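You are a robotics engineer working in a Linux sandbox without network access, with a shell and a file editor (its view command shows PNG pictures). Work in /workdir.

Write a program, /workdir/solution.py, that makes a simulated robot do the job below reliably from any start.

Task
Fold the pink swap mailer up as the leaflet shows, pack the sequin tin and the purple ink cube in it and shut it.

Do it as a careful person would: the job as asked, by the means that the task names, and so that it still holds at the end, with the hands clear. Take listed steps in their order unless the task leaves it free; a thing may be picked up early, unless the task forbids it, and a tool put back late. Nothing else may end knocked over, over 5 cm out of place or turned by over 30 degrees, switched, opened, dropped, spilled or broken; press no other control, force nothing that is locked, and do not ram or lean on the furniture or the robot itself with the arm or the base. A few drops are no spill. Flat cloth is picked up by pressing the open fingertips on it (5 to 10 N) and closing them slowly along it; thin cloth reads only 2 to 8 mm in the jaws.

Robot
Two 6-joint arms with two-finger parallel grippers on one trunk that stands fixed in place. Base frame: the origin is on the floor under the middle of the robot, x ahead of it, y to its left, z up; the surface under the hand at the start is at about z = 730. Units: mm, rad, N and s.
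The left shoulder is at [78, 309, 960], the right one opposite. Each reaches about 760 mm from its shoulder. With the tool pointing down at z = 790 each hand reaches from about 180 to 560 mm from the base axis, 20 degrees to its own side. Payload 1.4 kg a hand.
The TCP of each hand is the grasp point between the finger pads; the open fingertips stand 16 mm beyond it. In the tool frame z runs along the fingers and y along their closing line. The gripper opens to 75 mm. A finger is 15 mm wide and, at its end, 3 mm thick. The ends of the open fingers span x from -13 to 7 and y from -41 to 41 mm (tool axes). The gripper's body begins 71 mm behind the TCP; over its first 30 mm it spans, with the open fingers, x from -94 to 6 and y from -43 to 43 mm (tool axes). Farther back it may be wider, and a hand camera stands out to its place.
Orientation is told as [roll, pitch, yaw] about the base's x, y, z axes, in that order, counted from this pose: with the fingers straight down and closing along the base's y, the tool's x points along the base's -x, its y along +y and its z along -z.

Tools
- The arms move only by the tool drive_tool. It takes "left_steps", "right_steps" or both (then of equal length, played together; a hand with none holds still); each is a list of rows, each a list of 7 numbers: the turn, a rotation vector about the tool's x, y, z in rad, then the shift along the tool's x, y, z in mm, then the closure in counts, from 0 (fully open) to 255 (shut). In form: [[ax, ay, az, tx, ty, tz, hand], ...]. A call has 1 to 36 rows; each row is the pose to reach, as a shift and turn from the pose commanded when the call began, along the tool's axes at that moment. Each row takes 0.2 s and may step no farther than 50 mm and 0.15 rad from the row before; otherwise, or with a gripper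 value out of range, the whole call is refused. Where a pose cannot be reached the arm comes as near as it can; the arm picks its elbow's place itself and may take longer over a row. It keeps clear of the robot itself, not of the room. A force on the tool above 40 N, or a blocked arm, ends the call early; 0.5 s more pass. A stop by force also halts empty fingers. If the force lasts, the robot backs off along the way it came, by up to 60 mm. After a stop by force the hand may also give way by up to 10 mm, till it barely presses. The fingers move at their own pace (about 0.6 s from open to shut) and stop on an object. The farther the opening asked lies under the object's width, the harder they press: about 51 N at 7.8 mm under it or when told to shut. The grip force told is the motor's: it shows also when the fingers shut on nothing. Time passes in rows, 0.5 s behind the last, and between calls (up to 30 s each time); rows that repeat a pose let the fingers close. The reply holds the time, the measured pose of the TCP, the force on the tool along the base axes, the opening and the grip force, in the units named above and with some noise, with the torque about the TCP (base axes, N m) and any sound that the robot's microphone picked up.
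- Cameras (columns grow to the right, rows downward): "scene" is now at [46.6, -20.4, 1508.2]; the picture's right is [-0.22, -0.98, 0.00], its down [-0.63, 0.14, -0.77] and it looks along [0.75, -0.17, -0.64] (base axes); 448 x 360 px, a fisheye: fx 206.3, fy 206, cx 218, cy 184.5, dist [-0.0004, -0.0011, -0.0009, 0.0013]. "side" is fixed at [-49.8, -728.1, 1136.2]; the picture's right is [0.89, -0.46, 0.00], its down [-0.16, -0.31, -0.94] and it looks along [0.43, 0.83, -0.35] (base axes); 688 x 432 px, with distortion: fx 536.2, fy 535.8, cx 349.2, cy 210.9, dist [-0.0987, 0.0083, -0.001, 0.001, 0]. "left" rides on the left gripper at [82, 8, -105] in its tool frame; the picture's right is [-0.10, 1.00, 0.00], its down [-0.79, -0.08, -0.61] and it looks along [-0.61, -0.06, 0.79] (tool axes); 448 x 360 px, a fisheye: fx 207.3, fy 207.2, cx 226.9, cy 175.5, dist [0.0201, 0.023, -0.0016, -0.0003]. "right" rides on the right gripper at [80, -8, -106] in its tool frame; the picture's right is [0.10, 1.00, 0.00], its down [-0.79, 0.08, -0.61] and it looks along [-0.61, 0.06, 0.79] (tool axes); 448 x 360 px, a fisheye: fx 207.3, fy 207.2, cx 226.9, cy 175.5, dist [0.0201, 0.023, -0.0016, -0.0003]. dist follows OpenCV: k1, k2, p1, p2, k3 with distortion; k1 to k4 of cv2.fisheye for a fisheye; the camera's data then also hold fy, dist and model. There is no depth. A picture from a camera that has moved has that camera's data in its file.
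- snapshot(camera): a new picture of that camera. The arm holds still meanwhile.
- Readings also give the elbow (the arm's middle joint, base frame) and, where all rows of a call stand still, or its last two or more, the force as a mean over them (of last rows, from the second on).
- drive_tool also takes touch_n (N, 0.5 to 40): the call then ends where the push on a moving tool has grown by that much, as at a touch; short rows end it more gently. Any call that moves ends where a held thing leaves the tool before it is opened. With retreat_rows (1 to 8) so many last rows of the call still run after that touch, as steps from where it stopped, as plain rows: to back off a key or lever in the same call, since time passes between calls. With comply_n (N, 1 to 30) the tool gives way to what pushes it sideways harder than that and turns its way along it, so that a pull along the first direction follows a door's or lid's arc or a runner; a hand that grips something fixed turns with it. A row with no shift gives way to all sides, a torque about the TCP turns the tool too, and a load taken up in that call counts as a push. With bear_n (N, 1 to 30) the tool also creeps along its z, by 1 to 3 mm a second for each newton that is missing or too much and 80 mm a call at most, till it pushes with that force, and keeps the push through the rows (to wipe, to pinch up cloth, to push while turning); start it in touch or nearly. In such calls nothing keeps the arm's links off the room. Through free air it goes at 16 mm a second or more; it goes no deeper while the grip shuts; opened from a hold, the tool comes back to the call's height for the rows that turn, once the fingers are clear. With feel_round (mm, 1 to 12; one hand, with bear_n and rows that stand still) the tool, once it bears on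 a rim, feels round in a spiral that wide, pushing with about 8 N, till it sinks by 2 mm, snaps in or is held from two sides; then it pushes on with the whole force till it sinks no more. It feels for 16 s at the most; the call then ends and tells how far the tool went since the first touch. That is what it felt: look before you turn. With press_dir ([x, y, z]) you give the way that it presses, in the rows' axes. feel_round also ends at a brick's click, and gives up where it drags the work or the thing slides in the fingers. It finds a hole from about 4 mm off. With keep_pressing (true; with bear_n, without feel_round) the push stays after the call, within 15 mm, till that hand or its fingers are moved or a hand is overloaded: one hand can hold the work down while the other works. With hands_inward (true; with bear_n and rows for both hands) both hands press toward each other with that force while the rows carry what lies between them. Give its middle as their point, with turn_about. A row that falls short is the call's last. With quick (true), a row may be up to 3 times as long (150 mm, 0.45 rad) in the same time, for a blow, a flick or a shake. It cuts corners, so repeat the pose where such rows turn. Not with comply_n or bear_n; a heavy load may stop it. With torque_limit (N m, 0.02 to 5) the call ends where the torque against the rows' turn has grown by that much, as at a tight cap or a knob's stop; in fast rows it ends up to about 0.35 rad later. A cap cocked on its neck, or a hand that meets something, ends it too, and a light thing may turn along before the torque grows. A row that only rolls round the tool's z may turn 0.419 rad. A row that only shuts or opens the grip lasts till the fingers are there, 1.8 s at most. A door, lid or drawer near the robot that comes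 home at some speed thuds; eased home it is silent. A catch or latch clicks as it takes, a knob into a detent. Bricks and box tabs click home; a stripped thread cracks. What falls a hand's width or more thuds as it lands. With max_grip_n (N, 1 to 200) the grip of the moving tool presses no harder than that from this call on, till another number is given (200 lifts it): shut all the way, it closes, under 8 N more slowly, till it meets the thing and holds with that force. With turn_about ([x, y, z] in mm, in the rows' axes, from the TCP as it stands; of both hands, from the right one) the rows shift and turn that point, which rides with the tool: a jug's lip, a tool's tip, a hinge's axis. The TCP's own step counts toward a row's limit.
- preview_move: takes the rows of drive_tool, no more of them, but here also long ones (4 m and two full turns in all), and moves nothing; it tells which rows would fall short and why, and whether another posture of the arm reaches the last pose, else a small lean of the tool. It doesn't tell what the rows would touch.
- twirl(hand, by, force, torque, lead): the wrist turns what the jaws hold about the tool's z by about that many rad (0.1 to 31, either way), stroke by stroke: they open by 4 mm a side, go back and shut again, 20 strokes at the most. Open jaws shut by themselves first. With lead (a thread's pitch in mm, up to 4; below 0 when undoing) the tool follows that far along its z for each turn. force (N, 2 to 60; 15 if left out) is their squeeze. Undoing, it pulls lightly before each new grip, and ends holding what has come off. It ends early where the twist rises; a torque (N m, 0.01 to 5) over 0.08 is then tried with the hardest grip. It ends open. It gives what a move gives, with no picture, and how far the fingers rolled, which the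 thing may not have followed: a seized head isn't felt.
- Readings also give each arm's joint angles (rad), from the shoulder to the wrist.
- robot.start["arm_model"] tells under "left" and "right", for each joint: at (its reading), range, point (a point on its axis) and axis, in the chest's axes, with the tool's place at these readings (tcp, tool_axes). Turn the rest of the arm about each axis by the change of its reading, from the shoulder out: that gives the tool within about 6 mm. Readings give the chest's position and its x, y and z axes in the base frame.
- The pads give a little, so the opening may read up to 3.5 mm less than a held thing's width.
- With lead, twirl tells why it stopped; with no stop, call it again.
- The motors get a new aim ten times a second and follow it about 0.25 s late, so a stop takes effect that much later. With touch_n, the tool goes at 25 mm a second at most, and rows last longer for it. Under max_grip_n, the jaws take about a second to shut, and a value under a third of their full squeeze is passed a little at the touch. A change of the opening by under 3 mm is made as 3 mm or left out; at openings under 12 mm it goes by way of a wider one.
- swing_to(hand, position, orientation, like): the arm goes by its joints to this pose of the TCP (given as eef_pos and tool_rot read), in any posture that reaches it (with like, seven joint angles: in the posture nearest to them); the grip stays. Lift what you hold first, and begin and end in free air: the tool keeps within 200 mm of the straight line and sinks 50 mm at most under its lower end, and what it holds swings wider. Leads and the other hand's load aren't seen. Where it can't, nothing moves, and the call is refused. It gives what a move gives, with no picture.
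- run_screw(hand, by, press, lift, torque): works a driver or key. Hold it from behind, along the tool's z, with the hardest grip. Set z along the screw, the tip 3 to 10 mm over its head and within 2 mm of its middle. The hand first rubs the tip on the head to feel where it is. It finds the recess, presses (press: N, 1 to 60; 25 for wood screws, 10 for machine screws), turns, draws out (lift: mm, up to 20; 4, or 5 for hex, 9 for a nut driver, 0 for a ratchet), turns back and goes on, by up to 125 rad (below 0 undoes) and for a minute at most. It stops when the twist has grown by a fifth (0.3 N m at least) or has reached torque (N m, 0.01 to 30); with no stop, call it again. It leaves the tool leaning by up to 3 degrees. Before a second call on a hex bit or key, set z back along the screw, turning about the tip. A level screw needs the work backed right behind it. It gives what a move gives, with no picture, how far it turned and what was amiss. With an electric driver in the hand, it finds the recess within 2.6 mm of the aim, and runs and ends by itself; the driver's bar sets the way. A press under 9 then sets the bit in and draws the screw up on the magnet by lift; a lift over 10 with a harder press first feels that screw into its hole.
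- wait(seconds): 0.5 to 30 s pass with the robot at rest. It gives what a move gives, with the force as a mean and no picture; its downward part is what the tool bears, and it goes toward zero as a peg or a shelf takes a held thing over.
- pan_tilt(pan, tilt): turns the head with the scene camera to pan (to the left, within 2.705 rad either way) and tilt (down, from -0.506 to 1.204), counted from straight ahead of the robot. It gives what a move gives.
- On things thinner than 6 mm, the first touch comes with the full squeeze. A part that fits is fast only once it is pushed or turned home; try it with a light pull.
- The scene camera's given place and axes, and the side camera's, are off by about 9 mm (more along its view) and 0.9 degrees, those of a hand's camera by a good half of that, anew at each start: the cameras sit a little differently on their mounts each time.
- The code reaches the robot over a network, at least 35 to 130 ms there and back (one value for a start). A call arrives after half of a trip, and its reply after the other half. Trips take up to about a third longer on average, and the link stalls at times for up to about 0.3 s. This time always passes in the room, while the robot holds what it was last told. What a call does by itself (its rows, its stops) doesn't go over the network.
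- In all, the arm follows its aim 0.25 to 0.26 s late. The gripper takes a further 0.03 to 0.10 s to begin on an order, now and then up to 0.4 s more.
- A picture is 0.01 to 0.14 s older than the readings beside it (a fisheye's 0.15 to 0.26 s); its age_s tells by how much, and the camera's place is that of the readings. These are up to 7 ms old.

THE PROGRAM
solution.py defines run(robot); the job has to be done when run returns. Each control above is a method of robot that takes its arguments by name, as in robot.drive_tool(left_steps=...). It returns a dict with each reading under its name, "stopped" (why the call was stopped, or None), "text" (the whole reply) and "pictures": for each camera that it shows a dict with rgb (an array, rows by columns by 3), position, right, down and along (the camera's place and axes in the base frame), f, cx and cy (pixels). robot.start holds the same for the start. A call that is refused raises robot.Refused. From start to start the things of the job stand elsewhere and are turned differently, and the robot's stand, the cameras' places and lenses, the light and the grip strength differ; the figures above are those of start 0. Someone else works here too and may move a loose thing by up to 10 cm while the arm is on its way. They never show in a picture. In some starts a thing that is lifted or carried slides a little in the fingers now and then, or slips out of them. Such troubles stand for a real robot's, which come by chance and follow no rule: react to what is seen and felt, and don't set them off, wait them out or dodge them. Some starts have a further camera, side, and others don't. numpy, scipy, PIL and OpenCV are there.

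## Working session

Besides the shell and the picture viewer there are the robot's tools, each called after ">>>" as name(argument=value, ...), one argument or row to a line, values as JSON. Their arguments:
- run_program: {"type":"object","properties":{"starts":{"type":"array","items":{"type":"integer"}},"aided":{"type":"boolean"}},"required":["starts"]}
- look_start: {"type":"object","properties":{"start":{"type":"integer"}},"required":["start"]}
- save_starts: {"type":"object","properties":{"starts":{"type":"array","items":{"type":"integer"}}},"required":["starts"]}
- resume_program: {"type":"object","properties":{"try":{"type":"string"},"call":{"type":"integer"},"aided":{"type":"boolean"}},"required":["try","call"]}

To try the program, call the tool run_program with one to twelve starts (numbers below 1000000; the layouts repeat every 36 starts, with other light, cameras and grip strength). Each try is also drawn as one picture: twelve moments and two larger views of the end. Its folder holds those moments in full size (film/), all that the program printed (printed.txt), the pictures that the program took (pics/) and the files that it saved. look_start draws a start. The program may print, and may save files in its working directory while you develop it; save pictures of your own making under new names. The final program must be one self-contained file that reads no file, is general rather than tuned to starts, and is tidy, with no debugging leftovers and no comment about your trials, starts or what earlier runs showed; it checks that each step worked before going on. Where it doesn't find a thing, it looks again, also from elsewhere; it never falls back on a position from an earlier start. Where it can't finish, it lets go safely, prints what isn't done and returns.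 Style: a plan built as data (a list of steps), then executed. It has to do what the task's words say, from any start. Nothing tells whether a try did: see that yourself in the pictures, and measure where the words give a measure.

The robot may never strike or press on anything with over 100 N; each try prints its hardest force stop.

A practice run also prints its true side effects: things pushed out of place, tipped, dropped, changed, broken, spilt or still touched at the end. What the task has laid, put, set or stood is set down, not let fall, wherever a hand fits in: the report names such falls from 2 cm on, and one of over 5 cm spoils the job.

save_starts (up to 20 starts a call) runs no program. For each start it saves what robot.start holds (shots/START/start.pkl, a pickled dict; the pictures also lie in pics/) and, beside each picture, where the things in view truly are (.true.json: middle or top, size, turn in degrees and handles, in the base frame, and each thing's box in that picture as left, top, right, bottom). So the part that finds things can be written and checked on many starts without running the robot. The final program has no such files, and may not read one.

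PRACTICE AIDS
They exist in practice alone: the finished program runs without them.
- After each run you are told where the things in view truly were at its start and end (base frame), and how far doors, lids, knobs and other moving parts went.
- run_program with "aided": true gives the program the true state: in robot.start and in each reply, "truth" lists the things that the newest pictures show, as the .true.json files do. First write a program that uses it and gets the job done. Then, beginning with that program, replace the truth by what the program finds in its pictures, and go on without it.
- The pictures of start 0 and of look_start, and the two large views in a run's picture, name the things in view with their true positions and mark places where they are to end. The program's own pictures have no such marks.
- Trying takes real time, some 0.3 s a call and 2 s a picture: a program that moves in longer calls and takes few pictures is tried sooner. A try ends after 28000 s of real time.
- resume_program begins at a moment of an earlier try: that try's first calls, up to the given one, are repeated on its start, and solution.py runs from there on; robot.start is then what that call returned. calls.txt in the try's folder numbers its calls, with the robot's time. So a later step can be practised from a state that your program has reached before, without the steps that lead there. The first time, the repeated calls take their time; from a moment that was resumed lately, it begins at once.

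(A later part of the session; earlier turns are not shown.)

>>> run_program(
  starts=[3612,3649,3686,3723,3760,3797,3834,3871,3908,3945,3982,4019],
)

```text
start 3612: the program ran to its end; ended at 955 s after 518 calls; force stops 0; side effects: none; picture: runs/103_start3612/film.png
truly, at the start (base frame, mm): pink swap mailer middle [358.0, 24.0, 731.0], turned 166.0 degrees; sequin tin middle [263.0, -312.0, 739.0], turned -10.0 degrees; pink swap mailer inside top [357.0, 20.0, 732.0], turned 166.0 degrees; purple ink cube middle [332.0, 199.0, 739.0], turned 107.0 degrees; pink swap mailer lid middle [322.0, -120.0, 731.0], turned to -0.0 degrees (shut 90.0, open 0.0); pink swap mailer tuck flap middle [305.0, -189.0, 731.0], turned to -0.0 degrees (shut 90.0, open 0.0); pink swap mailer right lid wing middle [234.0, -101.0, 731.0], turned to 0.0 degrees (shut 90.0, open 0.0); pink swap mailer back wall middle [340.0, -49.0, 731.0], turned to -0.0 degrees (shut 90.0, open 0.0); pink swap mailer left lid wing middle [409.0, -144.0, 731.0], turned to 0.0 degrees (shut 90.0, open 0.0); pink swap mailer right front ear middle [278.0, 120.0, 731.0], turned to -0.0 degrees (shut 90.0, open 0.0); pink swap mailer front wall middle [375.0, 97.0, 731.0], turned to 0.0 degrees (shut 90.0, open 0.0); pink swap mailer right back ear middle [243.0, -23.0, 731.0], turned to 0.0 degrees (shut 90.0, open 0.0); pink swap mailer right outer wall middle [256.0, 49.0, 731.0], turned to -0.0 degrees (shut 90.0, open 0.0); pink swap mailer right wall top middle [230.0, 56.0, 731.0], turned to -0.0 degrees (shut 90.0, open 0.0); pink swap mailer left back ear middle [437.0, -71.0, 731.0], turned to 0.0 degrees (shut 90.0, open 0.0); pink swap mailer right inner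 wall middle [205.0, 62.0, 731.0], turned to -0.0 degrees (shut 90.0, open 0.0)
truly, at the end (base frame, mm): pink swap mailer middle [455.0, 4.0, 731.0], turned -101.0 degrees; sequin tin middle [446.0, -24.0, 741.0], turned 50.0 degrees; pink swap mailer inside top [459.0, 4.0, 732.0], turned -101.0 degrees; purple ink cube middle [458.0, 26.0, 741.0], turned 168.0 degrees; purple pennant middle [352.0, 460.0, 738.0], turned -90.0 degrees; teal pennant middle [282.0, 485.0, 738.0], turned -90.0 degrees; letter r sticker middle [422.0, 485.0, 738.0], turned -90.0 degrees; yellow pennant middle [352.0, 535.0, 738.0], turned -90.0 degrees; beige release board middle [387.0, 532.0, 732.0], turned -90.0 degrees; pink pennant middle [282.0, 585.0, 738.0], turned -90.0 degrees; letter t sticker middle [492.0, 460.0, 738.0], turned -90.0 degrees; letter c sticker middle [422.0, 585.0, 738.0], turned -90.0 degrees; letter u sticker middle [492.0, 535.0, 738.0], turned -90.0 degrees; pink swap mailer left front ear middle [442.0, 87.0, 754.0], turned to 89.4 degrees (shut 90.0, open 0.0); pink swap mailer left wall top middle [471.0, 82.0, 779.0], turned to 89.0 degrees (shut 90.0, open 0.0); pink swap mailer right wall top middle [440.0, -73.0, 779.0], turned to 88.5 degrees (shut 90.0, open 0.0)
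truly, parts that move: pink swap mailer lid turns from 90 (shut) to 0 (open) degrees: -0 at the start, -36.7 to 91 on the way, 91 at the end; pink swap mailer tuck flap turns from 90 (shut) to 0 (open) degrees: -0 at the start, -11.9 to 121.3 on the way, 88.5 at the end; pink swap mailer right lid wing turns from 90 (shut) to 0 (open) degrees: 0 at the start, 0 to 165.9 on the way, 97 at the end; pink swap mailer back wall turns from 90 (shut) to 0 (open) degrees: -0 at the start, -0.2 to 157.9 on the way, 91.4 at the end; pink swap mailer left lid wing turns from 90 (shut) to 0 (open) degrees: 0 at the start, 0 to 164.1 on the way, 96 at the end; pink swap mailer right front ear turns from 90 (shut) to 0 (open) degrees: -0 at the start, -0 to 156.8 on the way, 89.4 at the end; pink swap mailer front wall turns from 90 (shut) to 0 (open) degrees: 0 at the start, 0 to 90.9 on the way, 89.1 at the end; pink swap mailer right back ear turns from 90 (shut) to 0 (open) degrees: 0 at the start, -58.6 to 144.5 on the way, 89.4 at the end
The mailer is folded, packed and shut.

start 3649: the program ran to its end; ended at 967 s after 514 calls; force stops 0; side effects: none; picture: runs/103_start3649/film.png
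truly, at the start (base frame, mm): pink swap mailer middle [463.0, 81.0, 731.0], turned -170.0 degrees; sequin tin middle [418.0, -357.0, 739.0], turned -76.0 degrees; pink swap mailer inside top [464.0, 77.0, 732.0], turned -170.0 degrees; purple ink cube middle [461.0, 332.0, 739.0], turned -72.0 degrees; pink pennant middle [332.0, 585.0, 738.0], turned -90.0 degrees; teal pennant middle [332.0, 485.0, 738.0], turned -90.0 degrees; yellow pennant middle [402.0, 535.0, 738.0], turned -90.0 degrees; purple pennant middle [402.0, 460.0, 738.0], turned -90.0 degrees; beige release board middle [437.0, 532.0, 732.0], turned -90.0 degrees; letter c sticker middle [472.0, 585.0, 738.0], turned -90.0 degrees; letter r sticker middle [472.0, 485.0, 738.0], turned -90.0 degrees; letter u sticker middle [542.0, 535.0, 738.0], turned -90.0 degrees; letter t sticker middle [542.0, 460.0, 738.0], turned -90.0 degrees; layout page middle [432.0, 800.0, 731.0], turned -90.0 degrees; pink swap mailer tuck flap middle [502.0, -135.0, 731.0], turned to -0.0 degrees (shut 90.0, open 0.0)
truly, at the end (base frame, mm): pink swap mailer middle [426.0, 0.0, 731.0], turned -94.0 degrees; sequin tin middle [415.0, -28.0, 741.0], turned -67.0 degrees; pink swap mailer inside top [430.0, 0.0, 732.0], turned -94.0 degrees; purple ink cube middle [423.0, 25.0, 741.0], turned -93.0 degrees; teal pennant middle [332.0, 485.0, 738.0], turned -90.0 degrees; purple pennant middle [402.0, 460.0, 738.0], turned -90.0 degrees; yellow pennant middle [402.0, 535.0, 738.0], turned -90.0 degrees; letter r sticker middle [472.0, 485.0, 738.0], turned -90.0 degrees; pink pennant middle [332.0, 585.0, 738.0], turned -90.0 degrees; beige release board middle [437.0, 532.0, 732.0], turned -90.0 degrees; letter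 t sticker middle [542.0, 460.0, 738.0], turned -90.0 degrees; letter c sticker middle [472.0, 585.0, 738.0], turned -90.0 degrees; letter u sticker middle [542.0, 535.0, 738.0], turned -90.0 degrees; pink swap mailer left wall top middle [432.0, 79.0, 779.0], turned to 88.5 degrees (shut 90.0, open 0.0); pink swap mailer left front ear middle [402.0, 81.0, 754.0], turned to 89.4 degrees (shut 90.0, open 0.0); pink swap mailer left outer wall middle [432.0, 81.0, 755.0], turned to 89.4 degrees (shut 90.0, open 0.0)
truly, parts that move: pink swap mailer tuck flap turns from 90 (shut) to 0 (open) degrees: -0 at the start, -10.7 to 119.7 on the way, 88.6 at the end; pink swap mailer right front ear turns from 90 (shut) to 0 (open) degrees: -0 at the start, -0 to 155.2 on the way, 89.4 at the end; pink swap mailer front wall turns from 90 (shut) to 0 (open) degrees: 0 at the start, 0 to 91.2 on the way, 89 at the end; pink swap mailer left front ear turns from 90 (shut) to 0 (open) degrees: -0 at the start, -0 to 154.4 on the way, 89.4 at the end; pink swap mailer right lid wing turns from 90 (shut) to 0 (open) degrees: 0 at the start, 0 to 162.5 on the way, 95 at the end; pink swap mailer back wall turns from 90 (shut) to 0 (open) degrees: -0 at the start, -0.1 to 157.2 on the way, 91.5 at the end; pink swap mailer left back ear turns from 90 (shut) to 0 (open) degrees: 0 at the start, -59 to 146.9 on the way, 89.4 at the end; pink swap mailer right back ear turns from 90 (shut) to 0 (open) degrees: 0 at the start, -57.9 to 148.1 on the way, 89.4 at the end
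The mailer is folded, packed and shut.

start 3686: the program ran to its end; ended at 907 s after 496 calls; force stops 0; side effects: none; picture: runs/103_start3686/film.png
truly, at the start (base frame, mm): pink swap mailer middle [483.0, -137.0, 731.0], turned 16.0 degrees; sequin tin middle [368.0, -401.0, 739.0], turned 159.0 degrees; pink swap mailer inside top [482.0, -133.0, 732.0], turned 16.0 degrees; purple ink cube middle [448.0, 166.0, 739.0], turned 169.0 degrees; pink swap mailer left front ear middle [407.0, -235.0, 731.0], turned to -0.0 degrees (shut 90.0, open 0.0); teal pennant middle [382.0, 485.0, 738.0], turned -90.0 degrees; pink swap mailer left wall top middle [357.0, -173.0, 731.0], turned to -0.0 degrees (shut 90.0, open 0.0); pink swap mailer left inner wall middle [333.0, -181.0, 731.0], turned to -0.0 degrees (shut 90.0, open 0.0); pink swap mailer left outer wall middle [382.0, -166.0, 731.0], turned to -0.0 degrees (shut 90.0, open 0.0); pink swap mailer front wall middle [504.0, -208.0, 731.0], turned to 0.0 degrees (shut 90.0, open 0.0); purple pennant middle [452.0, 460.0, 738.0], turned -90.0 degrees; pink pennant middle [382.0, 585.0, 738.0], turned -90.0 degrees; yellow pennant middle [452.0, 535.0, 738.0], turned -90.0 degrees; pink swap mailer left back ear middle [367.0, -94.0, 731.0], turned to 0.0 degrees (shut 90.0, open 0.0); beige release board middle [487.0, 532.0, 732.0], turned -90.0 degrees; pink swap mailer right front ear middle [600.0, -179.0, 731.0], turned to -0.0 degrees (shut 90.0, open 0.0)
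truly, at the end (base frame, mm): pink swap mailer middle [419.0, 3.0, 731.0], turned -95.0 degrees; sequin tin middle [407.0, -21.0, 741.0], turned 180.0 degrees; pink swap mailer inside top [423.0, 3.0, 732.0], turned -95.0 degrees; purple ink cube middle [418.0, 29.0, 741.0], turned 174.0 degrees; teal pennant middle [382.0, 485.0, 738.0], turned -90.0 degrees; purple pennant middle [452.0, 460.0, 738.0], turned -90.0 degrees; pink pennant middle [382.0, 585.0, 738.0], turned -90.0 degrees; yellow pennant middle [452.0, 535.0, 738.0], turned -90.0 degrees; beige release board middle [487.0, 532.0, 732.0], turned -90.0 degrees; letter r sticker middle [522.0, 485.0, 738.0], turned -90.0 degrees; letter c sticker middle [522.0, 585.0, 738.0], turned -90.0 degrees; letter t sticker middle [592.0, 460.0, 738.0], turned -90.0 degrees; pink swap mailer left wall top middle [425.0, 82.0, 779.0], turned to 88.3 degrees (shut 90.0, open 0.0); pink swap mailer left front ear middle [396.0, 84.0, 754.0], turned to 89.4 degrees (shut 90.0, open 0.0); letter u sticker middle [592.0, 535.0, 738.0], turned -90.0 degrees; pink swap mailer right wall top middle [412.0, -75.0, 779.0], turned to 88.0 degrees (shut 90.0, open 0.0)
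truly, parts that move: pink swap mailer left front ear turns from 90 (shut) to 0 (open) degrees: -0 at the start, -0 to 157.3 on the way, 89.4 at the end; pink swap mailer left wall top turns from 90 (shut) to 0 (open) degrees: -0 at the start, -0 to 103 on the way, 88.3 at the end; pink swap mailer left inner wall turns from 90 (shut) to 0 (open) degrees: -0 at the start, -0 to 107.9 on the way, 90.9 at the end; pink swap mailer left outer wall turns from 90 (shut) to 0 (open) degrees: -0 at the start, -0 to 90.5 on the way, 89.4 at the end; pink swap mailer front wall turns from 90 (shut) to 0 (open) degrees: 0 at the start, 0 to 91.2 on the way, 89.1 at the end; pink swap mailer left back ear turns from 90 (shut) to 0 (open) degrees: 0 at the start, -62.1 to 147.6 on the way, 89.4 at the end; pink swap mailer right front ear turns from 90 (shut) to 0 (open) degrees: -0 at the start, -1.1 to 154.9 on the way, 89.4 at the end; pink swap mailer left lid wing turns from 90 (shut) to 0 (open) degrees: 0 at the start, 0 to 161.3 on the way, 94.2 at the end
The mailer is folded, packed and shut.

start 3723: the program ran to its end; ended at 976 s after 508 calls; force stops 0; side effects: none; picture: runs/103_start3723/film.png
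truly, at the start (base frame, mm): pink swap mailer middle [472.0, -73.0, 731.0], turned -46.0 degrees; sequin tin middle [572.0, -296.0, 739.0], turned -13.0 degrees; pink swap mailer inside top [474.0, -71.0, 732.0], turned -46.0 degrees; purple ink cube middle [463.0, 195.0, 739.0], turned 49.0 degrees; pink pennant middle [332.0, 535.0, 738.0], turned -90.0 degrees; yellow pennant middle [402.0, 485.0, 738.0], turned -90.0 degrees; teal pennant middle [332.0, 435.0, 738.0], turned -90.0 degrees; purple pennant middle [402.0, 410.0, 738.0], turned -90.0 degrees; beige release board middle [437.0, 482.0, 732.0], turned -90.0 degrees; letter c sticker middle [472.0, 535.0, 738.0], turned -90.0 degrees; letter r sticker middle [472.0, 435.0, 738.0], turned -90.0 degrees; letter u sticker middle [542.0, 485.0, 738.0], turned -90.0 degrees; letter t sticker middle [542.0, 410.0, 738.0], turned -90.0 degrees; layout page middle [432.0, 750.0, 731.0], turned -90.0 degrees
truly, at the end (base frame, mm): pink swap mailer middle [422.0, 1.0, 731.0], turned -93.0 degrees; sequin tin middle [415.0, -23.0, 741.0], turned -17.0 degrees; pink swap mailer inside top [426.0, 1.0, 732.0], turned -93.0 degrees; purple ink cube middle [421.0, 26.0, 741.0], turned 87.0 degrees; teal pennant middle [332.0, 435.0, 738.0], turned -90.0 degrees; purple pennant middle [402.0, 410.0, 738.0], turned -90.0 degrees; yellow pennant middle [402.0, 485.0, 738.0], turned -90.0 degrees; pink pennant middle [332.0, 535.0, 738.0], turned -90.0 degrees; beige release board middle [437.0, 482.0, 732.0], turned -90.0 degrees; letter r sticker middle [472.0, 435.0, 738.0], turned -90.0 degrees; letter c sticker middle [472.0, 535.0, 738.0], turned -90.0 degrees; letter t sticker middle [542.0, 410.0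, 738.0], turned -90.0 degrees; letter u sticker middle [542.0, 485.0, 738.0], turned -90.0 degrees; pink swap mailer left wall top middle [426.0, 80.0, 779.0], turned to 88.7 degrees (shut 90.0, open 0.0); pink swap mailer left front ear middle [396.0, 81.0, 754.0], turned to 89.4 degrees (shut 90.0, open 0.0); pink swap mailer right wall top middle [418.0, -77.0, 779.0], turned to 88.1 degrees (shut 90.0, open 0.0)
truly, parts that move: pink swap mailer right front ear turns from 90 (shut) to 0 (open) degrees: -0 at the start, -0.1 to 157 on the way, 89.4 at the end; pink swap mailer front wall turns from 90 (shut) to 0 (open) degrees: 0 at the start, 0 to 90.7 on the way, 89.1 at the end; pink swap mailer left front ear turns from 90 (shut) to 0 (open) degrees: -0 at the start, -0 to 155.4 on the way, 89.4 at the end; pink swap mailer left outer wall turns from 90 (shut) to 0 (open) degrees: -0 at the start, -0 to 90.5 on the way, 89.4 at the end; pink swap mailer left wall top turns from 90 (shut) to 0 (open) degrees: -0 at the start, -0.8 to 102.8 on the way, 88.7 at the end; pink swap mailer left inner wall turns from 90 (shut) to 0 (open) degrees: -0 at the start, -0.6 to 107.8 on the way, 90.4 at the end; pink swap mailer left back ear turns from 90 (shut) to 0 (open) degrees: 0 at the start, -64.4 to 146.1 on the way, 89.4 at the end; pink swap mailer back wall turns from 90 (shut) to 0 (open) degrees: -0 at the start, -0.1 to 158.7 on the way, 91.4 at the end
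The mailer is folded, packed and shut.

start 3760: the program ran to its end; ended at 972 s after 501 calls; force stops 0; side effects: none; picture: runs/103_start3760/film.png
truly, at the start (base frame, mm): pink swap mailer middle [358.0, 77.0, 731.0], turned -49.0 degrees; sequin tin middle [513.0, -121.0, 739.0], turned 116.0 degrees; pink swap mailer inside top [361.0, 80.0, 732.0], turned -49.0 degrees; purple ink cube middle [470.0, 389.0, 739.0], turned -17.0 degrees; teal pennant middle [332.0, 635.0, 738.0], turned -90.0 degrees; purple pennant middle [402.0, 610.0, 738.0], turned -90.0 degrees; pink pennant middle [332.0, 735.0, 738.0], turned -90.0 degrees; yellow pennant middle [402.0, 685.0, 738.0], turned -90.0 degrees; beige release board middle [437.0, 682.0, 732.0], turned -90.0 degrees; letter r sticker middle [472.0, 635.0, 738.0], turned -90.0 degrees; letter c sticker middle [472.0, 735.0, 738.0], turned -90.0 degrees; letter t sticker middle [542.0, 610.0, 738.0], turned -90.0 degrees; letter u sticker middle [542.0, 685.0, 738.0], turned -90.0 degrees; pink swap mailer left lid wing middle [414.0, 244.0, 731.0], turned to 0.0 degrees (shut 90.0, open 0.0); pink swap mailer left inner wall middle [255.0, 196.0, 731.0], turned to -0.0 degrees (shut 90.0, open 0.0); pink swap mailer left back ear middle [348.0, 201.0, 731.0], turned to 0.0 degrees (shut 90.0, open 0.0)
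truly, at the end (base frame, mm): pink swap mailer middle [432.0, 7.0, 731.0], turned -96.0 degrees; sequin tin middle [417.0, -21.0, 741.0], turned 88.0 degrees; pink swap mailer inside top [436.0, 7.0, 732.0], turned -96.0 degrees; purple ink cube middle [433.0, 31.0, 741.0], turned -7.0 degrees; purple pennant middle [402.0, 610.0, 738.0], turned -90.0 degrees; teal pennant middle [332.0, 635.0, 738.0], turned -90.0 degrees; letter r sticker middle [472.0, 635.0, 738.0], turned -90.0 degrees; yellow pennant middle [402.0, 685.0, 738.0], turned -90.0 degrees; beige release board middle [437.0, 682.0, 732.0], turned -90.0 degrees; letter t sticker middle [542.0, 610.0, 738.0], turned -90.0 degrees; pink swap mailer left front ear middle [411.0, 88.0, 754.0], turned to 89.4 degrees (shut 90.0, open 0.0); pink swap mailer left wall top middle [440.0, 85.0, 779.0], turned to 88.0 degrees (shut 90.0, open 0.0); pink swap mailer right wall top middle [425.0, -71.0, 779.0], turned to 88.2 degrees (shut 90.0, open 0.0); pink pennant middle [332.0, 735.0, 738.0], turned -90.0 degrees; pink swap mailer left outer wall middle [440.0, 88.0, 755.0], turned to 89.4 degrees (shut 90.0, open 0.0); pink swap mailer left inner wall middle [440.0, 83.0, 756.0], turned to 91.1 degrees (shut 90.0, open 0.0)
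truly, parts that move: pink swap mailer left lid wing turns from 90 (shut) to 0 (open) degrees: 0 at the start, 0 to 162.5 on the way, 95 at the end; pink swap mailer left inner wall turns from 90 (shut) to 0 (open) degrees: -0 at the start, -0.1 to 108.9 on the way, 91.1 at the end; pink swap mailer left back ear turns from 90 (shut) to 0 (open) degrees: 0 at the start, -60.9 to 146.8 on the way, 89.4 at the end; pink swap mailer left wall top turns from 90 (shut) to 0 (open) degrees: -0 at the start, -0.2 to 102.6 on the way, 88 at the end; pink swap mailer left outer wall turns from 90 (shut) to 0 (open) degrees: -0 at the start, -0 to 90.5 on the way, 89.4 at the end; pink swap mailer lid turns from 90 (shut) to 0 (open) degrees: -0 at the start, -36.5 to 91 on the way, 90.9 at the end; pink swap mailer tuck flap turns from 90 (shut) to 0 (open) degrees: -0 at the start, -11.7 to 120.8 on the way, 88.5 at the end; pink swap mailer back wall turns from 90 (shut) to 0 (open) degrees: -0 at the start, -0.1 to 157.7 on the way, 91.4 at the end
The mailer is folded, packed and shut.

start 3797: the program ran to its end; ended at 982 s after 523 calls; force stops 0; side effects: none; picture: runs/103_start3797/film.png
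truly, at the start (base frame, mm): pink swap mailer middle [419.0, -7.0, 731.0], turned 128.0 degrees; sequin tin middle [319.0, -336.0, 739.0], turned -77.0 degrees; pink swap mailer inside top [416.0, -9.0, 732.0], turned 128.0 degrees; purple ink cube middle [452.0, 266.0, 739.0], turned -152.0 degrees; pink swap mailer left lid wing middle [357.0, -171.0, 731.0], turned to 0.0 degrees (shut 90.0, open 0.0); pink swap mailer left back ear middle [424.0, -131.0, 731.0], turned to 0.0 degrees (shut 90.0, open 0.0); pink swap mailer lid middle [303.0, -99.0, 731.0], turned to -0.0 degrees (shut 90.0, open 0.0); pink swap mailer back wall middle [360.0, -54.0, 731.0], turned to -0.0 degrees (shut 90.0, open 0.0); pink swap mailer tuck flap middle [247.0, -143.0, 731.0], turned to -0.0 degrees (shut 90.0, open 0.0); pink swap mailer left outer wall middle [485.0, -89.0, 731.0], turned to -0.0 degrees (shut 90.0, open 0.0); pink swap mailer left wall top middle [501.0, -110.0, 731.0], turned to -0.0 degrees (shut 90.0, open 0.0); pink swap mailer right back ear middle [299.0, 26.0, 731.0], turned to 0.0 degrees (shut 90.0, open 0.0); pink swap mailer left inner wall middle [517.0, -130.0, 731.0], turned to -0.0 degrees (shut 90.0, open 0.0); pink swap mailer right lid wing middle [245.0, -30.0, 731.0], turned to 0.0 degrees (shut 90.0, open 0.0); pink swap mailer right inner wall middle [322.0, 116.0, 731.0], turned to 0.0 degrees (shut 90.0, open 0.0); pink swap mailer right wall top middle [338.0, 96.0, 731.0], turned to -0.0 degrees (shut 90.0, open 0.0)
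truly, at the end (base frame, mm): pink swap mailer middle [417.0, 2.0, 731.0], turned -94.0 degrees; sequin tin middle [410.0, -25.0, 741.0], turned -23.0 degrees; pink swap mailer inside top [421.0, 2.0, 732.0], turned -94.0 degrees; purple ink cube middle [412.0, 27.0, 741.0], turned 176.0 degrees; teal pennant middle [332.0, 485.0, 738.0], turned -90.0 degrees; purple pennant middle [402.0, 460.0, 738.0], turned -90.0 degrees; yellow pennant middle [402.0, 535.0, 738.0], turned -90.0 degrees; pink pennant middle [332.0, 585.0, 738.0], turned -90.0 degrees; letter r sticker middle [472.0, 485.0, 738.0], turned -90.0 degrees; beige release board middle [437.0, 532.0, 732.0], turned -90.0 degrees; letter c sticker middle [472.0, 585.0, 738.0], turned -90.0 degrees; letter t sticker middle [542.0, 460.0, 738.0], turned -90.0 degrees; letter u sticker middle [542.0, 535.0, 738.0], turned -90.0 degrees; pink swap mailer left wall top middle [421.0, 81.0, 779.0], turned to 88.4 degrees (shut 90.0, open 0.0); pink swap mailer left front ear middle [392.0, 82.0, 754.0], turned to 89.4 degrees (shut 90.0, open 0.0); pink swap mailer right wall top middle [412.0, -77.0, 779.0], turned to 87.2 degrees (shut 90.0, open 0.0)
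truly, parts that move: pink swap mailer left lid wing turns from 90 (shut) to 0 (open) degrees: 0 at the start, 0 to 167.3 on the way, 97.9 at the end; pink swap mailer left back ear turns from 90 (shut) to 0 (open) degrees: 0 at the start, -62.7 to 145.9 on the way, 89.4 at the end; pink swap mailer lid turns from 90 (shut) to 0 (open) degrees: -0 at the start, -28.5 to 91 on the way, 90.9 at the end; pink swap mailer back wall turns from 90 (shut) to 0 (open) degrees: -0 at the start, -0.1 to 158.2 on the way, 91.4 at the end; pink swap mailer tuck flap turns from 90 (shut) to 0 (open) degrees: -0 at the start, -10.3 to 120.5 on the way, 88.5 at the end; pink swap mailer left outer wall turns from 90 (shut) to 0 (open) degrees: -0 at the start, -0 to 90.3 on the way, 89.4 at the end; pink swap mailer left wall top turns from 90 (shut) to 0 (open) degrees: -0 at the start, -0.3 to 101.1 on the way, 88.4 at the end; pink swap mailer right back ear turns from 90 (shut) to 0 (open) degrees: 0 at the start, -56.9 to 147.3 on the way, 89.4 at the end
The mailer is folded, packed and shut.

start 3834: the program ran to its end; ended at 914 s after 497 calls; force stops 0; side effects: none; picture: runs/103_start3834/film.png
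truly, at the start (base frame, mm): pink swap mailer middle [376.0, 54.0, 731.0], turned -42.0 degrees; sequin tin middle [362.0, -210.0, 739.0], turned -15.0 degrees; pink swap mailer inside top [378.0, 57.0, 732.0], turned -42.0 degrees; purple ink cube middle [563.0, 340.0, 739.0], turned 92.0 degrees; teal pennant middle [332.0, 635.0, 738.0], turned -90.0 degrees; purple pennant middle [402.0, 610.0, 738.0], turned -90.0 degrees; yellow pennant middle [402.0, 685.0, 738.0], turned -90.0 degrees; pink pennant middle [332.0, 735.0, 738.0], turned -90.0 degrees; pink swap mailer front wall middle [326.0, -2.0, 731.0], turned to 0.0 degrees (shut 90.0, open 0.0); letter r sticker middle [472.0, 635.0, 738.0], turned -90.0 degrees; beige release board middle [437.0, 682.0, 732.0], turned -90.0 degrees; pink swap mailer left front ear middle [252.0, 66.0, 731.0], turned to -0.0 degrees (shut 90.0, open 0.0); pink swap mailer right front ear middle [401.0, -68.0, 731.0], turned to -0.0 degrees (shut 90.0, open 0.0); letter c sticker middle [472.0, 735.0, 738.0], turned -90.0 degrees; letter t sticker middle [542.0, 610.0, 738.0], turned -90.0 degrees; pink swap mailer left outer wall middle [298.0, 124.0, 731.0], turned to -0.0 degrees (shut 90.0, open 0.0)
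truly, at the end (base frame, mm): pink swap mailer middle [429.0, 3.0, 731.0], turned -95.0 degrees; sequin tin middle [419.0, -23.0, 741.0], turned 59.0 degrees; pink swap mailer inside top [433.0, 3.0, 732.0], turned -95.0 degrees; purple ink cube middle [428.0, 27.0, 741.0], turned 85.0 degrees; purple pennant middle [402.0, 610.0, 738.0], turned -90.0 degrees; teal pennant middle [332.0, 635.0, 738.0], turned -90.0 degrees; letter r sticker middle [472.0, 635.0, 738.0], turned -90.0 degrees; yellow pennant middle [402.0, 685.0, 738.0], turned -90.0 degrees; beige release board middle [437.0, 682.0, 732.0], turned -90.0 degrees; letter t sticker middle [542.0, 610.0, 738.0], turned -90.0 degrees; pink swap mailer left wall top middle [436.0, 82.0, 779.0], turned to 88.2 degrees (shut 90.0, open 0.0); pink swap mailer left front ear middle [407.0, 84.0, 754.0], turned to 89.4 degrees (shut 90.0, open 0.0); pink swap mailer right wall top middle [423.0, -75.0, 779.0], turned to 88.2 degrees (shut 90.0, open 0.0); pink swap mailer left outer wall middle [436.0, 84.0, 755.0], turned to 89.4 degrees (shut 90.0, open 0.0); pink pennant middle [332.0, 735.0, 738.0], turned -90.0 degrees; pink swap mailer left inner wall middle [436.0, 79.0, 756.0], turned to 90.9 degrees (shut 90.0, open 0.0)
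truly, parts that move: pink swap mailer front wall turns from 90 (shut) to 0 (open) degrees: 0 at the start, 0 to 91.4 on the way, 89 at the end; pink swap mailer left front ear turns from 90 (shut) to 0 (open) degrees: -0 at the start, -0 to 155.7 on the way, 89.4 at the end; pink swap mailer right front ear turns from 90 (shut) to 0 (open) degrees: -0 at the start, -0.1 to 157.6 on the way, 89.4 at the end; pink swap mailer left outer wall turns from 90 (shut) to 0 (open) degrees: -0 at the start, -0 to 90.5 on the way, 89.4 at the end; pink swap mailer left lid wing turns from 90 (shut) to 0 (open) degrees: 0 at the start, 0 to 165.4 on the way, 96.7 at the end; pink swap mailer left back ear turns from 90 (shut) to 0 (open) degrees: 0 at the start, -58.9 to 146.7 on the way, 89.4 at the end; pink swap mailer left inner wall turns from 90 (shut) to 0 (open) degrees: -0 at the start, -1 to 107.7 on the way, 90.9 at the end; pink swap mailer right outer wall turns from 90 (shut) to 0 (open) degrees: -0 at the start, -0 to 89.9 on the way, 89.4 at the end
The mailer is folded, packed and shut.

start 3871: the program ran to its end; ended at 945 s after 513 calls; force stops 0; side effects: none; picture: runs/103_start3871/film.png
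truly, at the start (base frame, mm): pink swap mailer middle [464.0, 28.0, 731.0], turned -105.0 degrees; sequin tin middle [441.0, -297.0, 739.0], turned 81.0 degrees; pink swap mailer inside top [468.0, 27.0, 732.0], turned -105.0 degrees; purple ink cube middle [373.0, 219.0, 739.0], turned -129.0 degrees; pink swap mailer right inner wall middle [424.0, -123.0, 731.0], turned to -0.0 degrees (shut 90.0, open 0.0); pink swap mailer right wall top middle [431.0, -99.0, 731.0], turned to -0.0 degrees (shut 90.0, open 0.0); pink swap mailer right front ear middle [367.0, -50.0, 731.0], turned to -0.0 degrees (shut 90.0, open 0.0); pink swap mailer right outer wall middle [437.0, -73.0, 731.0], turned to -0.0 degrees (shut 90.0, open 0.0); pink swap mailer right back ear middle [509.0, -87.0, 731.0], turned to 0.0 degrees (shut 90.0, open 0.0); pink swap mailer front wall middle [392.0, 47.0, 731.0], turned to 0.0 degrees (shut 90.0, open 0.0); teal pennant middle [382.0, 535.0, 738.0], turned -90.0 degrees; pink swap mailer right lid wing middle [587.0, -97.0, 731.0], turned to 0.0 degrees (shut 90.0, open 0.0); pink swap mailer back wall middle [536.0, 10.0, 731.0], turned to -0.0 degrees (shut 90.0, open 0.0); purple pennant middle [452.0, 510.0, 738.0], turned -90.0 degrees; pink pennant middle [382.0, 635.0, 738.0], turned -90.0 degrees; yellow pennant middle [452.0, 585.0, 738.0], turned -90.0 degrees
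truly, at the end (base frame, mm): pink swap mailer middle [418.0, 16.0, 731.0], turned -90.0 degrees; sequin tin middle [411.0, -8.0, 741.0], turned 89.0 degrees; pink swap mailer inside top [422.0, 16.0, 732.0], turned -90.0 degrees; purple ink cube middle [412.0, 42.0, 741.0], turned 90.0 degrees; teal pennant middle [382.0, 535.0, 738.0], turned -90.0 degrees; purple pennant middle [452.0, 510.0, 738.0], turned -90.0 degrees; yellow pennant middle [452.0, 585.0, 738.0], turned -90.0 degrees; pink pennant middle [382.0, 635.0, 738.0], turned -90.0 degrees; letter r sticker middle [522.0, 535.0, 738.0], turned -90.0 degrees; beige release board middle [487.0, 582.0, 732.0], turned -90.0 degrees; pink swap mailer left wall top middle [418.0, 94.0, 779.0], turned to 88.8 degrees (shut 90.0, open 0.0); letter t sticker middle [592.0, 510.0, 738.0], turned -90.0 degrees; pink swap mailer left front ear middle [389.0, 94.0, 754.0], turned to 89.4 degrees (shut 90.0, open 0.0); letter c sticker middle [522.0, 635.0, 738.0], turned -90.0 degrees; pink swap mailer left outer wall middle [418.0, 97.0, 755.0], turned to 89.4 degrees (shut 90.0, open 0.0); pink swap mailer left inner wall middle [418.0, 91.0, 756.0], turned to 90.4 degrees (shut 90.0, open 0.0)
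truly, parts that move: pink swap mailer right inner wall turns from 90 (shut) to 0 (open) degrees: -0 at the start, -0 to 108.4 on the way, 91.1 at the end; pink swap mailer right wall top turns from 90 (shut) to 0 (open) degrees: -0 at the start, -0 to 103.3 on the way, 88 at the end; pink swap mailer right front ear turns from 90 (shut) to 0 (open) degrees: -0 at the start, -0.3 to 158.9 on the way, 89.4 at the end; pink swap mailer right outer wall turns from 90 (shut) to 0 (open) degrees: -0 at the start, -0 to 90.5 on the way, 89.4 at the end; pink swap mailer right back ear turns from 90 (shut) to 0 (open) degrees: 0 at the start, -56.3 to 147.9 on the way, 89.4 at the end; pink swap mailer front wall turns from 90 (shut) to 0 (open) degrees: 0 at the start, 0 to 90.6 on the way, 89 at the end; pink swap mailer right lid wing turns from 90 (shut) to 0 (open) degrees: 0 at the start, 0 to 164.4 on the way, 96.2 at the end; pink swap mailer back wall turns from 90 (shut) to 0 (open) degrees: -0 at the start, -0.1 to 158 on the way, 91.5 at the end
The mailer is folded, packed and shut.

start 3908: the program ran to its end; ended at 916 s after 499 calls; force stops 0; side effects: none; picture: runs/103_start3908/film.png
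truly, at the start (base frame, mm): pink swap mailer middle [384.0, -64.0, 731.0], turned 5.0 degrees; sequin tin middle [437.0, -279.0, 739.0], turned -120.0 degrees; pink swap mailer inside top [384.0, -60.0, 732.0], turned 5.0 degrees; purple ink cube middle [452.0, 303.0, 739.0], turned 77.0 degrees; pink swap mailer left lid wing middle [282.0, 79.0, 731.0], turned to 0.0 degrees (shut 90.0, open 0.0); pink swap mailer lid middle [372.0, 84.0, 731.0], turned to -0.0 degrees (shut 90.0, open 0.0); pink swap mailer tuck flap middle [367.0, 155.0, 731.0], turned to -0.0 degrees (shut 90.0, open 0.0); pink swap mailer front wall middle [390.0, -138.0, 731.0], turned to 0.0 degrees (shut 90.0, open 0.0); pink swap mailer left front ear middle [290.0, -145.0, 731.0], turned to -0.0 degrees (shut 90.0, open 0.0); pink swap mailer back wall middle [378.0, 11.0, 731.0], turned to -0.0 degrees (shut 90.0, open 0.0); pink swap mailer left back ear middle [278.0, 1.0, 731.0], turned to 0.0 degrees (shut 90.0, open 0.0); pink swap mailer left outer wall middle [279.0, -72.0, 731.0], turned to -0.0 degrees (shut 90.0, open 0.0); pink swap mailer right lid wing middle [462.0, 93.0, 731.0], turned to 0.0 degrees (shut 90.0, open 0.0); pink swap mailer left wall top middle [253.0, -74.0, 731.0], turned to -0.0 degrees (shut 90.0, open 0.0); pink swap mailer right front ear middle [490.0, -129.0, 731.0], turned to -0.0 degrees (shut 90.0, open 0.0); pink swap mailer left inner wall middle [227.0, -76.0, 731.0], turned to -0.0 degrees (shut 90.0, open 0.0)
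truly, at the end (base frame, mm): pink swap mailer middle [424.0, 2.0, 731.0], turned -95.0 degrees; sequin tin middle [409.0, -21.0, 741.0], turned -124.0 degrees; pink swap mailer inside top [428.0, 2.0, 732.0], turned -95.0 degrees; purple ink cube middle [415.0, 29.0, 741.0], turned 86.0 degrees; purple pennant middle [352.0, 510.0, 738.0], turned -90.0 degrees; teal pennant middle [282.0, 535.0, 738.0], turned -90.0 degrees; letter r sticker middle [422.0, 535.0, 738.0], turned -90.0 degrees; yellow pennant middle [352.0, 585.0, 738.0], turned -90.0 degrees; beige release board middle [387.0, 582.0, 732.0], turned -90.0 degrees; letter t sticker middle [492.0, 510.0, 738.0], turned -90.0 degrees; pink pennant middle [282.0, 635.0, 738.0], turned -90.0 degrees; letter u sticker middle [492.0, 585.0, 738.0], turned -90.0 degrees; letter c sticker middle [422.0, 635.0, 738.0], turned -90.0 degrees; pink swap mailer left wall top middle [430.0, 81.0, 779.0], turned to 88.7 degrees (shut 90.0, open 0.0); pink swap mailer left front ear middle [401.0, 83.0, 754.0], turned to 89.4 degrees (shut 90.0, open 0.0); pink swap mailer left outer wall middle [430.0, 83.0, 755.0], turned to 89.4 degrees (shut 90.0, open 0.0)
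truly, parts that move: pink swap mailer left lid wing turns from 90 (shut) to 0 (open) degrees: 0 at the start, 0 to 165.9 on the way, 97.1 at the end; pink swap mailer lid turns from 90 (shut) to 0 (open) degrees: -0 at the start, -35.5 to 90.9 on the way, 90.9 at the end; pink swap mailer tuck flap turns from 90 (shut) to 0 (open) degrees: -0 at the start, -9.2 to 122.8 on the way, 88.6 at the end; pink swap mailer front wall turns from 90 (shut) to 0 (open) degrees: 0 at the start, 0 to 90.8 on the way, 89 at the end; pink swap mailer left front ear turns from 90 (shut) to 0 (open) degrees: -0 at the start, -0 to 155 on the way, 89.4 at the end; pink swap mailer back wall turns from 90 (shut) to 0 (open) degrees: -0 at the start, -0.1 to 156.9 on the way, 91.5 at the end; pink swap mailer left back ear turns from 90 (shut) to 0 (open) degrees: 0 at the start, -58 to 147 on the way, 89.4 at the end; pink swap mailer left outer wall turns from 90 (shut) to 0 (open) degrees: -0 at the start, -0.1 to 90.5 on the way, 89.4 at the end
The mailer is folded, packed and shut.

start 3945: the program ran to its end; ended at 1055 s after 539 calls; force stops 0; side effects: none; picture: runs/103_start3945/film.png
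truly, at the start (base frame, mm): pink swap mailer middle [360.0, -2.0, 731.0], turned -112.0 degrees; sequin tin middle [254.0, -206.0, 739.0], turned 147.0 degrees; pink swap mailer inside top [363.0, -3.0, 732.0], turned -112.0 degrees; purple ink cube middle [271.0, 240.0, 739.0], turned -63.0 degrees; pink swap mailer right back ear middle [390.0, -122.0, 731.0], turned to 0.0 degrees (shut 90.0, open 0.0); pink swap mailer right inner wall middle [301.0, -147.0, 731.0], turned to -0.0 degrees (shut 90.0, open 0.0); pink swap mailer right wall top middle [310.0, -123.0, 731.0], turned to -0.0 degrees (shut 90.0, open 0.0); pink swap mailer right lid wing middle [466.0, -142.0, 731.0], turned to 0.0 degrees (shut 90.0, open 0.0); pink swap mailer right outer wall middle [320.0, -99.0, 731.0], turned to -0.0 degrees (shut 90.0, open 0.0); pink swap mailer back wall middle [429.0, -30.0, 731.0], turned to -0.0 degrees (shut 90.0, open 0.0); pink swap mailer right front ear middle [254.0, -67.0, 731.0], turned to -0.0 degrees (shut 90.0, open 0.0); pink swap mailer left front ear middle [329.0, 119.0, 731.0], turned to -0.0 degrees (shut 90.0, open 0.0); pink swap mailer lid middle [498.0, -58.0, 731.0], turned to -0.0 degrees (shut 90.0, open 0.0); pink swap mailer left outer wall middle [399.0, 96.0, 731.0], turned to -0.0 degrees (shut 90.0, open 0.0); pink swap mailer left wall top middle [409.0, 120.0, 731.0], turned to -0.0 degrees (shut 90.0, open 0.0); pink swap mailer front wall middle [290.0, 26.0, 731.0], turned to 0.0 degrees (shut 90.0, open 0.0)
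truly, at the end (base frame, mm): pink swap mailer middle [445.0, 1.0, 731.0], turned -101.0 degrees; sequin tin middle [433.0, -23.0, 741.0], turned 61.0 degrees; pink swap mailer inside top [449.0, 0.0, 732.0], turned -101.0 degrees; purple ink cube middle [447.0, 26.0, 741.0], turned -12.0 degrees; purple pennant middle [352.0, 510.0, 738.0], turned -90.0 degrees; teal pennant middle [282.0, 535.0, 738.0], turned -90.0 degrees; letter r sticker middle [422.0, 535.0, 738.0], turned -90.0 degrees; yellow pennant middle [352.0, 585.0, 738.0], turned -90.0 degrees; beige release board middle [387.0, 582.0, 732.0], turned -90.0 degrees; letter t sticker middle [492.0, 510.0, 738.0], turned -90.0 degrees; pink pennant middle [282.0, 635.0, 738.0], turned -90.0 degrees; letter c sticker middle [422.0, 635.0, 738.0], turned -90.0 degrees; letter u sticker middle [492.0, 585.0, 738.0], turned -90.0 degrees; pink swap mailer right wall top middle [430.0, -77.0, 779.0], turned to 88.4 degrees (shut 90.0, open 0.0); pink swap mailer left front ear middle [432.0, 83.0, 754.0], turned to 89.4 degrees (shut 90.0, open 0.0); pink swap mailer right front ear middle [401.0, -71.0, 754.0], turned to 89.4 degrees (shut 90.0, open 0.0)
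truly, parts that move: pink swap mailer right back ear turns from 90 (shut) to 0 (open) degrees: 0 at the start, -56.7 to 144.8 on the way, 89.4 at the end; pink swap mailer right inner wall turns from 90 (shut) to 0 (open) degrees: -0 at the start, -0 to 107.5 on the way, 90.7 at the end; pink swap mailer right wall top turns from 90 (shut) to 0 (open) degrees: -0 at the start, -0 to 103.3 on the way, 88.4 at the end; pink swap mailer right lid wing turns from 90 (shut) to 0 (open) degrees: 0 at the start, 0 to 164.1 on the way, 96 at the end; pink swap mailer right outer wall turns from 90 (shut) to 0 (open) degrees: -0 at the start, -0 to 90.5 on the way, 89.4 at the end; pink swap mailer back wall turns from 90 (shut) to 0 (open) degrees: -0 at the start, -0 to 157.3 on the way, 91.4 at the end; pink swap mailer right front ear turns from 90 (shut) to 0 (open) degrees: -0 at the start, -0.2 to 156.6 on the way, 89.4 at the end; pink swap mailer left front ear turns from 90 (shut) to 0 (open) degrees: -0 at the start, -0 to 155.3 on the way, 89.4 at the end
The mailer is folded, packed and shut.

start 3982: the program ran to its end; ended at 964 s after 523 calls; force stops 0; side effects: none; picture: runs/103_start3982/film.png
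truly, at the start (base frame, mm): pink swap mailer middle [404.0, 33.0, 731.0], turned 125.0 degrees; sequin tin middle [404.0, -267.0, 739.0], turned -118.0 degrees; pink swap mailer inside top [401.0, 30.0, 732.0], turned 125.0 degrees; purple ink cube middle [458.0, 327.0, 739.0], turned -39.0 degrees; pink swap mailer tuck flap middle [225.0, -94.0, 731.0], turned to -0.0 degrees (shut 90.0, open 0.0); pink swap mailer lid middle [283.0, -54.0, 731.0], turned to -0.0 degrees (shut 90.0, open 0.0); pink swap mailer left lid wing middle [333.0, -128.0, 731.0], turned to 0.0 degrees (shut 90.0, open 0.0); pink swap mailer right lid wing middle [229.0, 19.0, 731.0], turned to 0.0 degrees (shut 90.0, open 0.0); pink swap mailer back wall middle [343.0, -11.0, 731.0], turned to -0.0 degrees (shut 90.0, open 0.0); teal pennant middle [282.0, 635.0, 738.0], turned -90.0 degrees; purple pennant middle [352.0, 610.0, 738.0], turned -90.0 degrees; pink swap mailer left back ear middle [402.0, -92.0, 731.0], turned to 0.0 degrees (shut 90.0, open 0.0); pink swap mailer right back ear middle [286.0, 72.0, 731.0], turned to 0.0 degrees (shut 90.0, open 0.0); pink swap mailer left outer wall middle [465.0, -53.0, 731.0], turned to -0.0 degrees (shut 90.0, open 0.0); yellow pennant middle [352.0, 685.0, 738.0], turned -90.0 degrees; letter r sticker middle [422.0, 635.0, 738.0], turned -90.0 degrees
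truly, at the end (base frame, mm): pink swap mailer middle [444.0, 10.0, 731.0], turned -102.0 degrees; sequin tin middle [432.0, -16.0, 741.0], turned -128.0 degrees; pink swap mailer inside top [448.0, 9.0, 732.0], turned -102.0 degrees; purple ink cube middle [447.0, 33.0, 741.0], turned -14.0 degrees; purple pennant middle [352.0, 610.0, 738.0], turned -90.0 degrees; teal pennant middle [282.0, 635.0, 738.0], turned -90.0 degrees; letter r sticker middle [422.0, 635.0, 738.0], turned -90.0 degrees; letter t sticker middle [492.0, 610.0, 738.0], turned -90.0 degrees; yellow pennant middle [352.0, 685.0, 738.0], turned -90.0 degrees; beige release board middle [387.0, 682.0, 732.0], turned -90.0 degrees; pink pennant middle [282.0, 735.0, 738.0], turned -90.0 degrees; pink swap mailer left front ear middle [432.0, 93.0, 754.0], turned to 89.4 degrees (shut 90.0, open 0.0); pink swap mailer left wall top middle [461.0, 87.0, 779.0], turned to 87.9 degrees (shut 90.0, open 0.0); pink swap mailer right wall top middle [428.0, -67.0, 779.0], turned to 88.3 degrees (shut 90.0, open 0.0); letter u sticker middle [492.0, 685.0, 738.0], turned -90.0 degrees; pink swap mailer right outer wall middle [427.0, -69.0, 755.0], turned to 89.4 degrees (shut 90.0, open 0.0)
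truly, parts that move: pink swap mailer tuck flap turns from 90 (shut) to 0 (open) degrees: -0 at the start, -10.4 to 122.7 on the way, 88.5 at the end; pink swap mailer lid turns from 90 (shut) to 0 (open) degrees: -0 at the start, -37.7 to 91 on the way, 91 at the end; pink swap mailer left lid wing turns from 90 (shut) to 0 (open) degrees: 0 at the start, 0 to 167.4 on the way, 97.9 at the end; pink swap mailer right lid wing turns from 90 (shut) to 0 (open) degrees: 0 at the start, 0 to 165.3 on the way, 96.6 at the end; pink swap mailer back wall turns from 90 (shut) to 0 (open) degrees: -0 at the start, -0.1 to 157.6 on the way, 91.4 at the end; pink swap mailer left back ear turns from 90 (shut) to 0 (open) degrees: 0 at the start, -60.8 to 147.5 on the way, 89.4 at the end; pink swap mailer right back ear turns from 90 (shut) to 0 (open) degrees: 0 at the start, -58.2 to 147.8 on the way, 89.4 at the end; pink swap mailer left outer wall turns from 90 (shut) to 0 (open) degrees: -0 at the start, -0 to 90.5 on the way, 89.4 at the end
The mailer is folded, packed and shut.

start 4019: the program ran to its end; ended at 644 s after 353 calls; force stops 0; side effects: none; picture: runs/103_start4019/film.png
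truly, at the start (base frame, mm): pink swap mailer middle [477.0, -35.0, 731.0], turned -21.0 degrees; sequin tin middle [533.0, -250.0, 739.0], turned 145.0 degrees; pink swap mailer inside top [479.0, -32.0, 732.0], turned -21.0 degrees; purple ink cube middle [419.0, 236.0, 739.0], turned 174.0 degrees; pink swap mailer left inner wall middle [331.0, 21.0, 731.0], turned to -0.0 degrees (shut 90.0, open 0.0); pink swap mailer left wall top middle [355.0, 12.0, 731.0], turned to -0.0 degrees (shut 90.0, open 0.0); pink swap mailer left back ear middle [410.0, 69.0, 731.0], turned to 0.0 degrees (shut 90.0, open 0.0); pink swap mailer left outer wall middle [379.0, 2.0, 731.0], turned to -0.0 degrees (shut 90.0, open 0.0); pink swap mailer left lid wing middle [448.0, 138.0, 731.0], turned to 0.0 degrees (shut 90.0, open 0.0); pink swap mailer left front ear middle [357.0, -68.0, 731.0], turned to -0.0 degrees (shut 90.0, open 0.0); pink swap mailer back wall middle [504.0, 35.0, 731.0], turned to -0.0 degrees (shut 90.0, open 0.0); pink swap mailer lid middle [531.0, 103.0, 731.0], turned to -0.0 degrees (shut 90.0, open 0.0); pink swap mailer front wall middle [450.0, -105.0, 731.0], turned to 0.0 degrees (shut 90.0, open 0.0); pink swap mailer tuck flap middle [557.0, 169.0, 731.0], turned to -0.0 degrees (shut 90.0, open 0.0); pink swap mailer right back ear middle [597.0, -3.0, 731.0], turned to 0.0 degrees (shut 90.0, open 0.0); pink swap mailer right lid wing middle [616.0, 73.0, 731.0], turned to 0.0 degrees (shut 90.0, open 0.0)
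truly, at the end (base frame, mm): pink swap mailer middle [432.0, 5.0, 731.0], turned -90.0 degrees; sequin tin middle [554.0, -267.0, 739.0], turned 139.0 degrees; pink swap mailer inside top [436.0, 5.0, 732.0], turned -90.0 degrees; purple ink cube middle [400.0, 336.0, 739.0], turned -175.0 degrees; letter r sticker middle [522.0, 585.0, 738.0], turned -90.0 degrees; pink swap mailer right inner wall middle [433.0, -112.0, 795.0], turned to -42.2 degrees (shut 90.0, open 0.0); beige release board middle [487.0, 632.0, 732.0], turned -90.0 degrees; pink swap mailer right wall top middle [433.0, -105.0, 771.0], turned to 61.1 degrees (shut 90.0, open 0.0); pink swap mailer left lid wing middle [480.0, 96.0, 831.0], turned to 0.0 degrees (shut 90.0, open 0.0); pink swap mailer left wall top middle [431.0, 84.0, 779.0], turned to 88.3 degrees (shut 90.0, open 0.0); pink swap mailer right lid wing middle [482.0, -84.0, 831.0], turned to -1.5 degrees (shut 90.0, open 0.0); pink swap mailer left front ear middle [401.0, 84.0, 754.0], turned to 89.4 degrees (shut 90.0, open 0.0); pink swap mailer right outer wall middle [432.0, -91.0, 750.0], turned to 51.0 degrees (shut 90.0, open 0.0); letter t sticker middle [592.0, 560.0, 738.0], turned -90.0 degrees; pink swap mailer left outer wall middle [431.0, 86.0, 755.0], turned to 89.4 degrees (shut 90.0, open 0.0); pink swap mailer right front ear middle [402.0, -75.0, 754.0], turned to 86.8 degrees (shut 90.0, open 0.0)
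truly, parts that move: pink swap mailer left inner wall turns from 90 (shut) to 0 (open) degrees: -0 at the start, -0.3 to 108.2 on the way, 90.8 at the end; pink swap mailer left wall top turns from 90 (shut) to 0 (open) degrees: -0 at the start, -0.4 to 100.8 on the way, 88.3 at the end; pink swap mailer left back ear turns from 90 (shut) to 0 (open) degrees: 0 at the start, -27.7 to 145.4 on the way, 89.4 at the end; pink swap mailer left outer wall turns from 90 (shut) to 0 (open) degrees: -0 at the start, -0 to 90.4 on the way, 89.4 at the end; pink swap mailer left lid wing turns from 90 (shut) to 0 (open) degrees: 0 at the start, 0 to 0.1 on the way, 0 at the end; pink swap mailer left front ear turns from 90 (shut) to 0 (open) degrees: -0 at the start, -0 to 154.5 on the way, 89.4 at the end; pink swap mailer back wall turns from 90 (shut) to 0 (open) degrees: -0 at the start, -0.1 to 149.8 on the way, 88.3 at the end; pink swap mailer lid turns from 90 (shut) to 0 (open) degrees: -0 at the start, -2.9 to 47 on the way, 5.6 at the end
roll the right side wall over and lock it: it did not come out as it should
roll the right side wall over and lock it: it did not come out as it should
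roll the right side wall over and lock it: it did not come out as it should
Not done: roll the right side wall over and lock it; fold the right wing; fold the left wing; fold the tuck flap; make room in front of the mailer; pack the sequin tin; pack the ink cube; bend the lid forward; shut the lid
```

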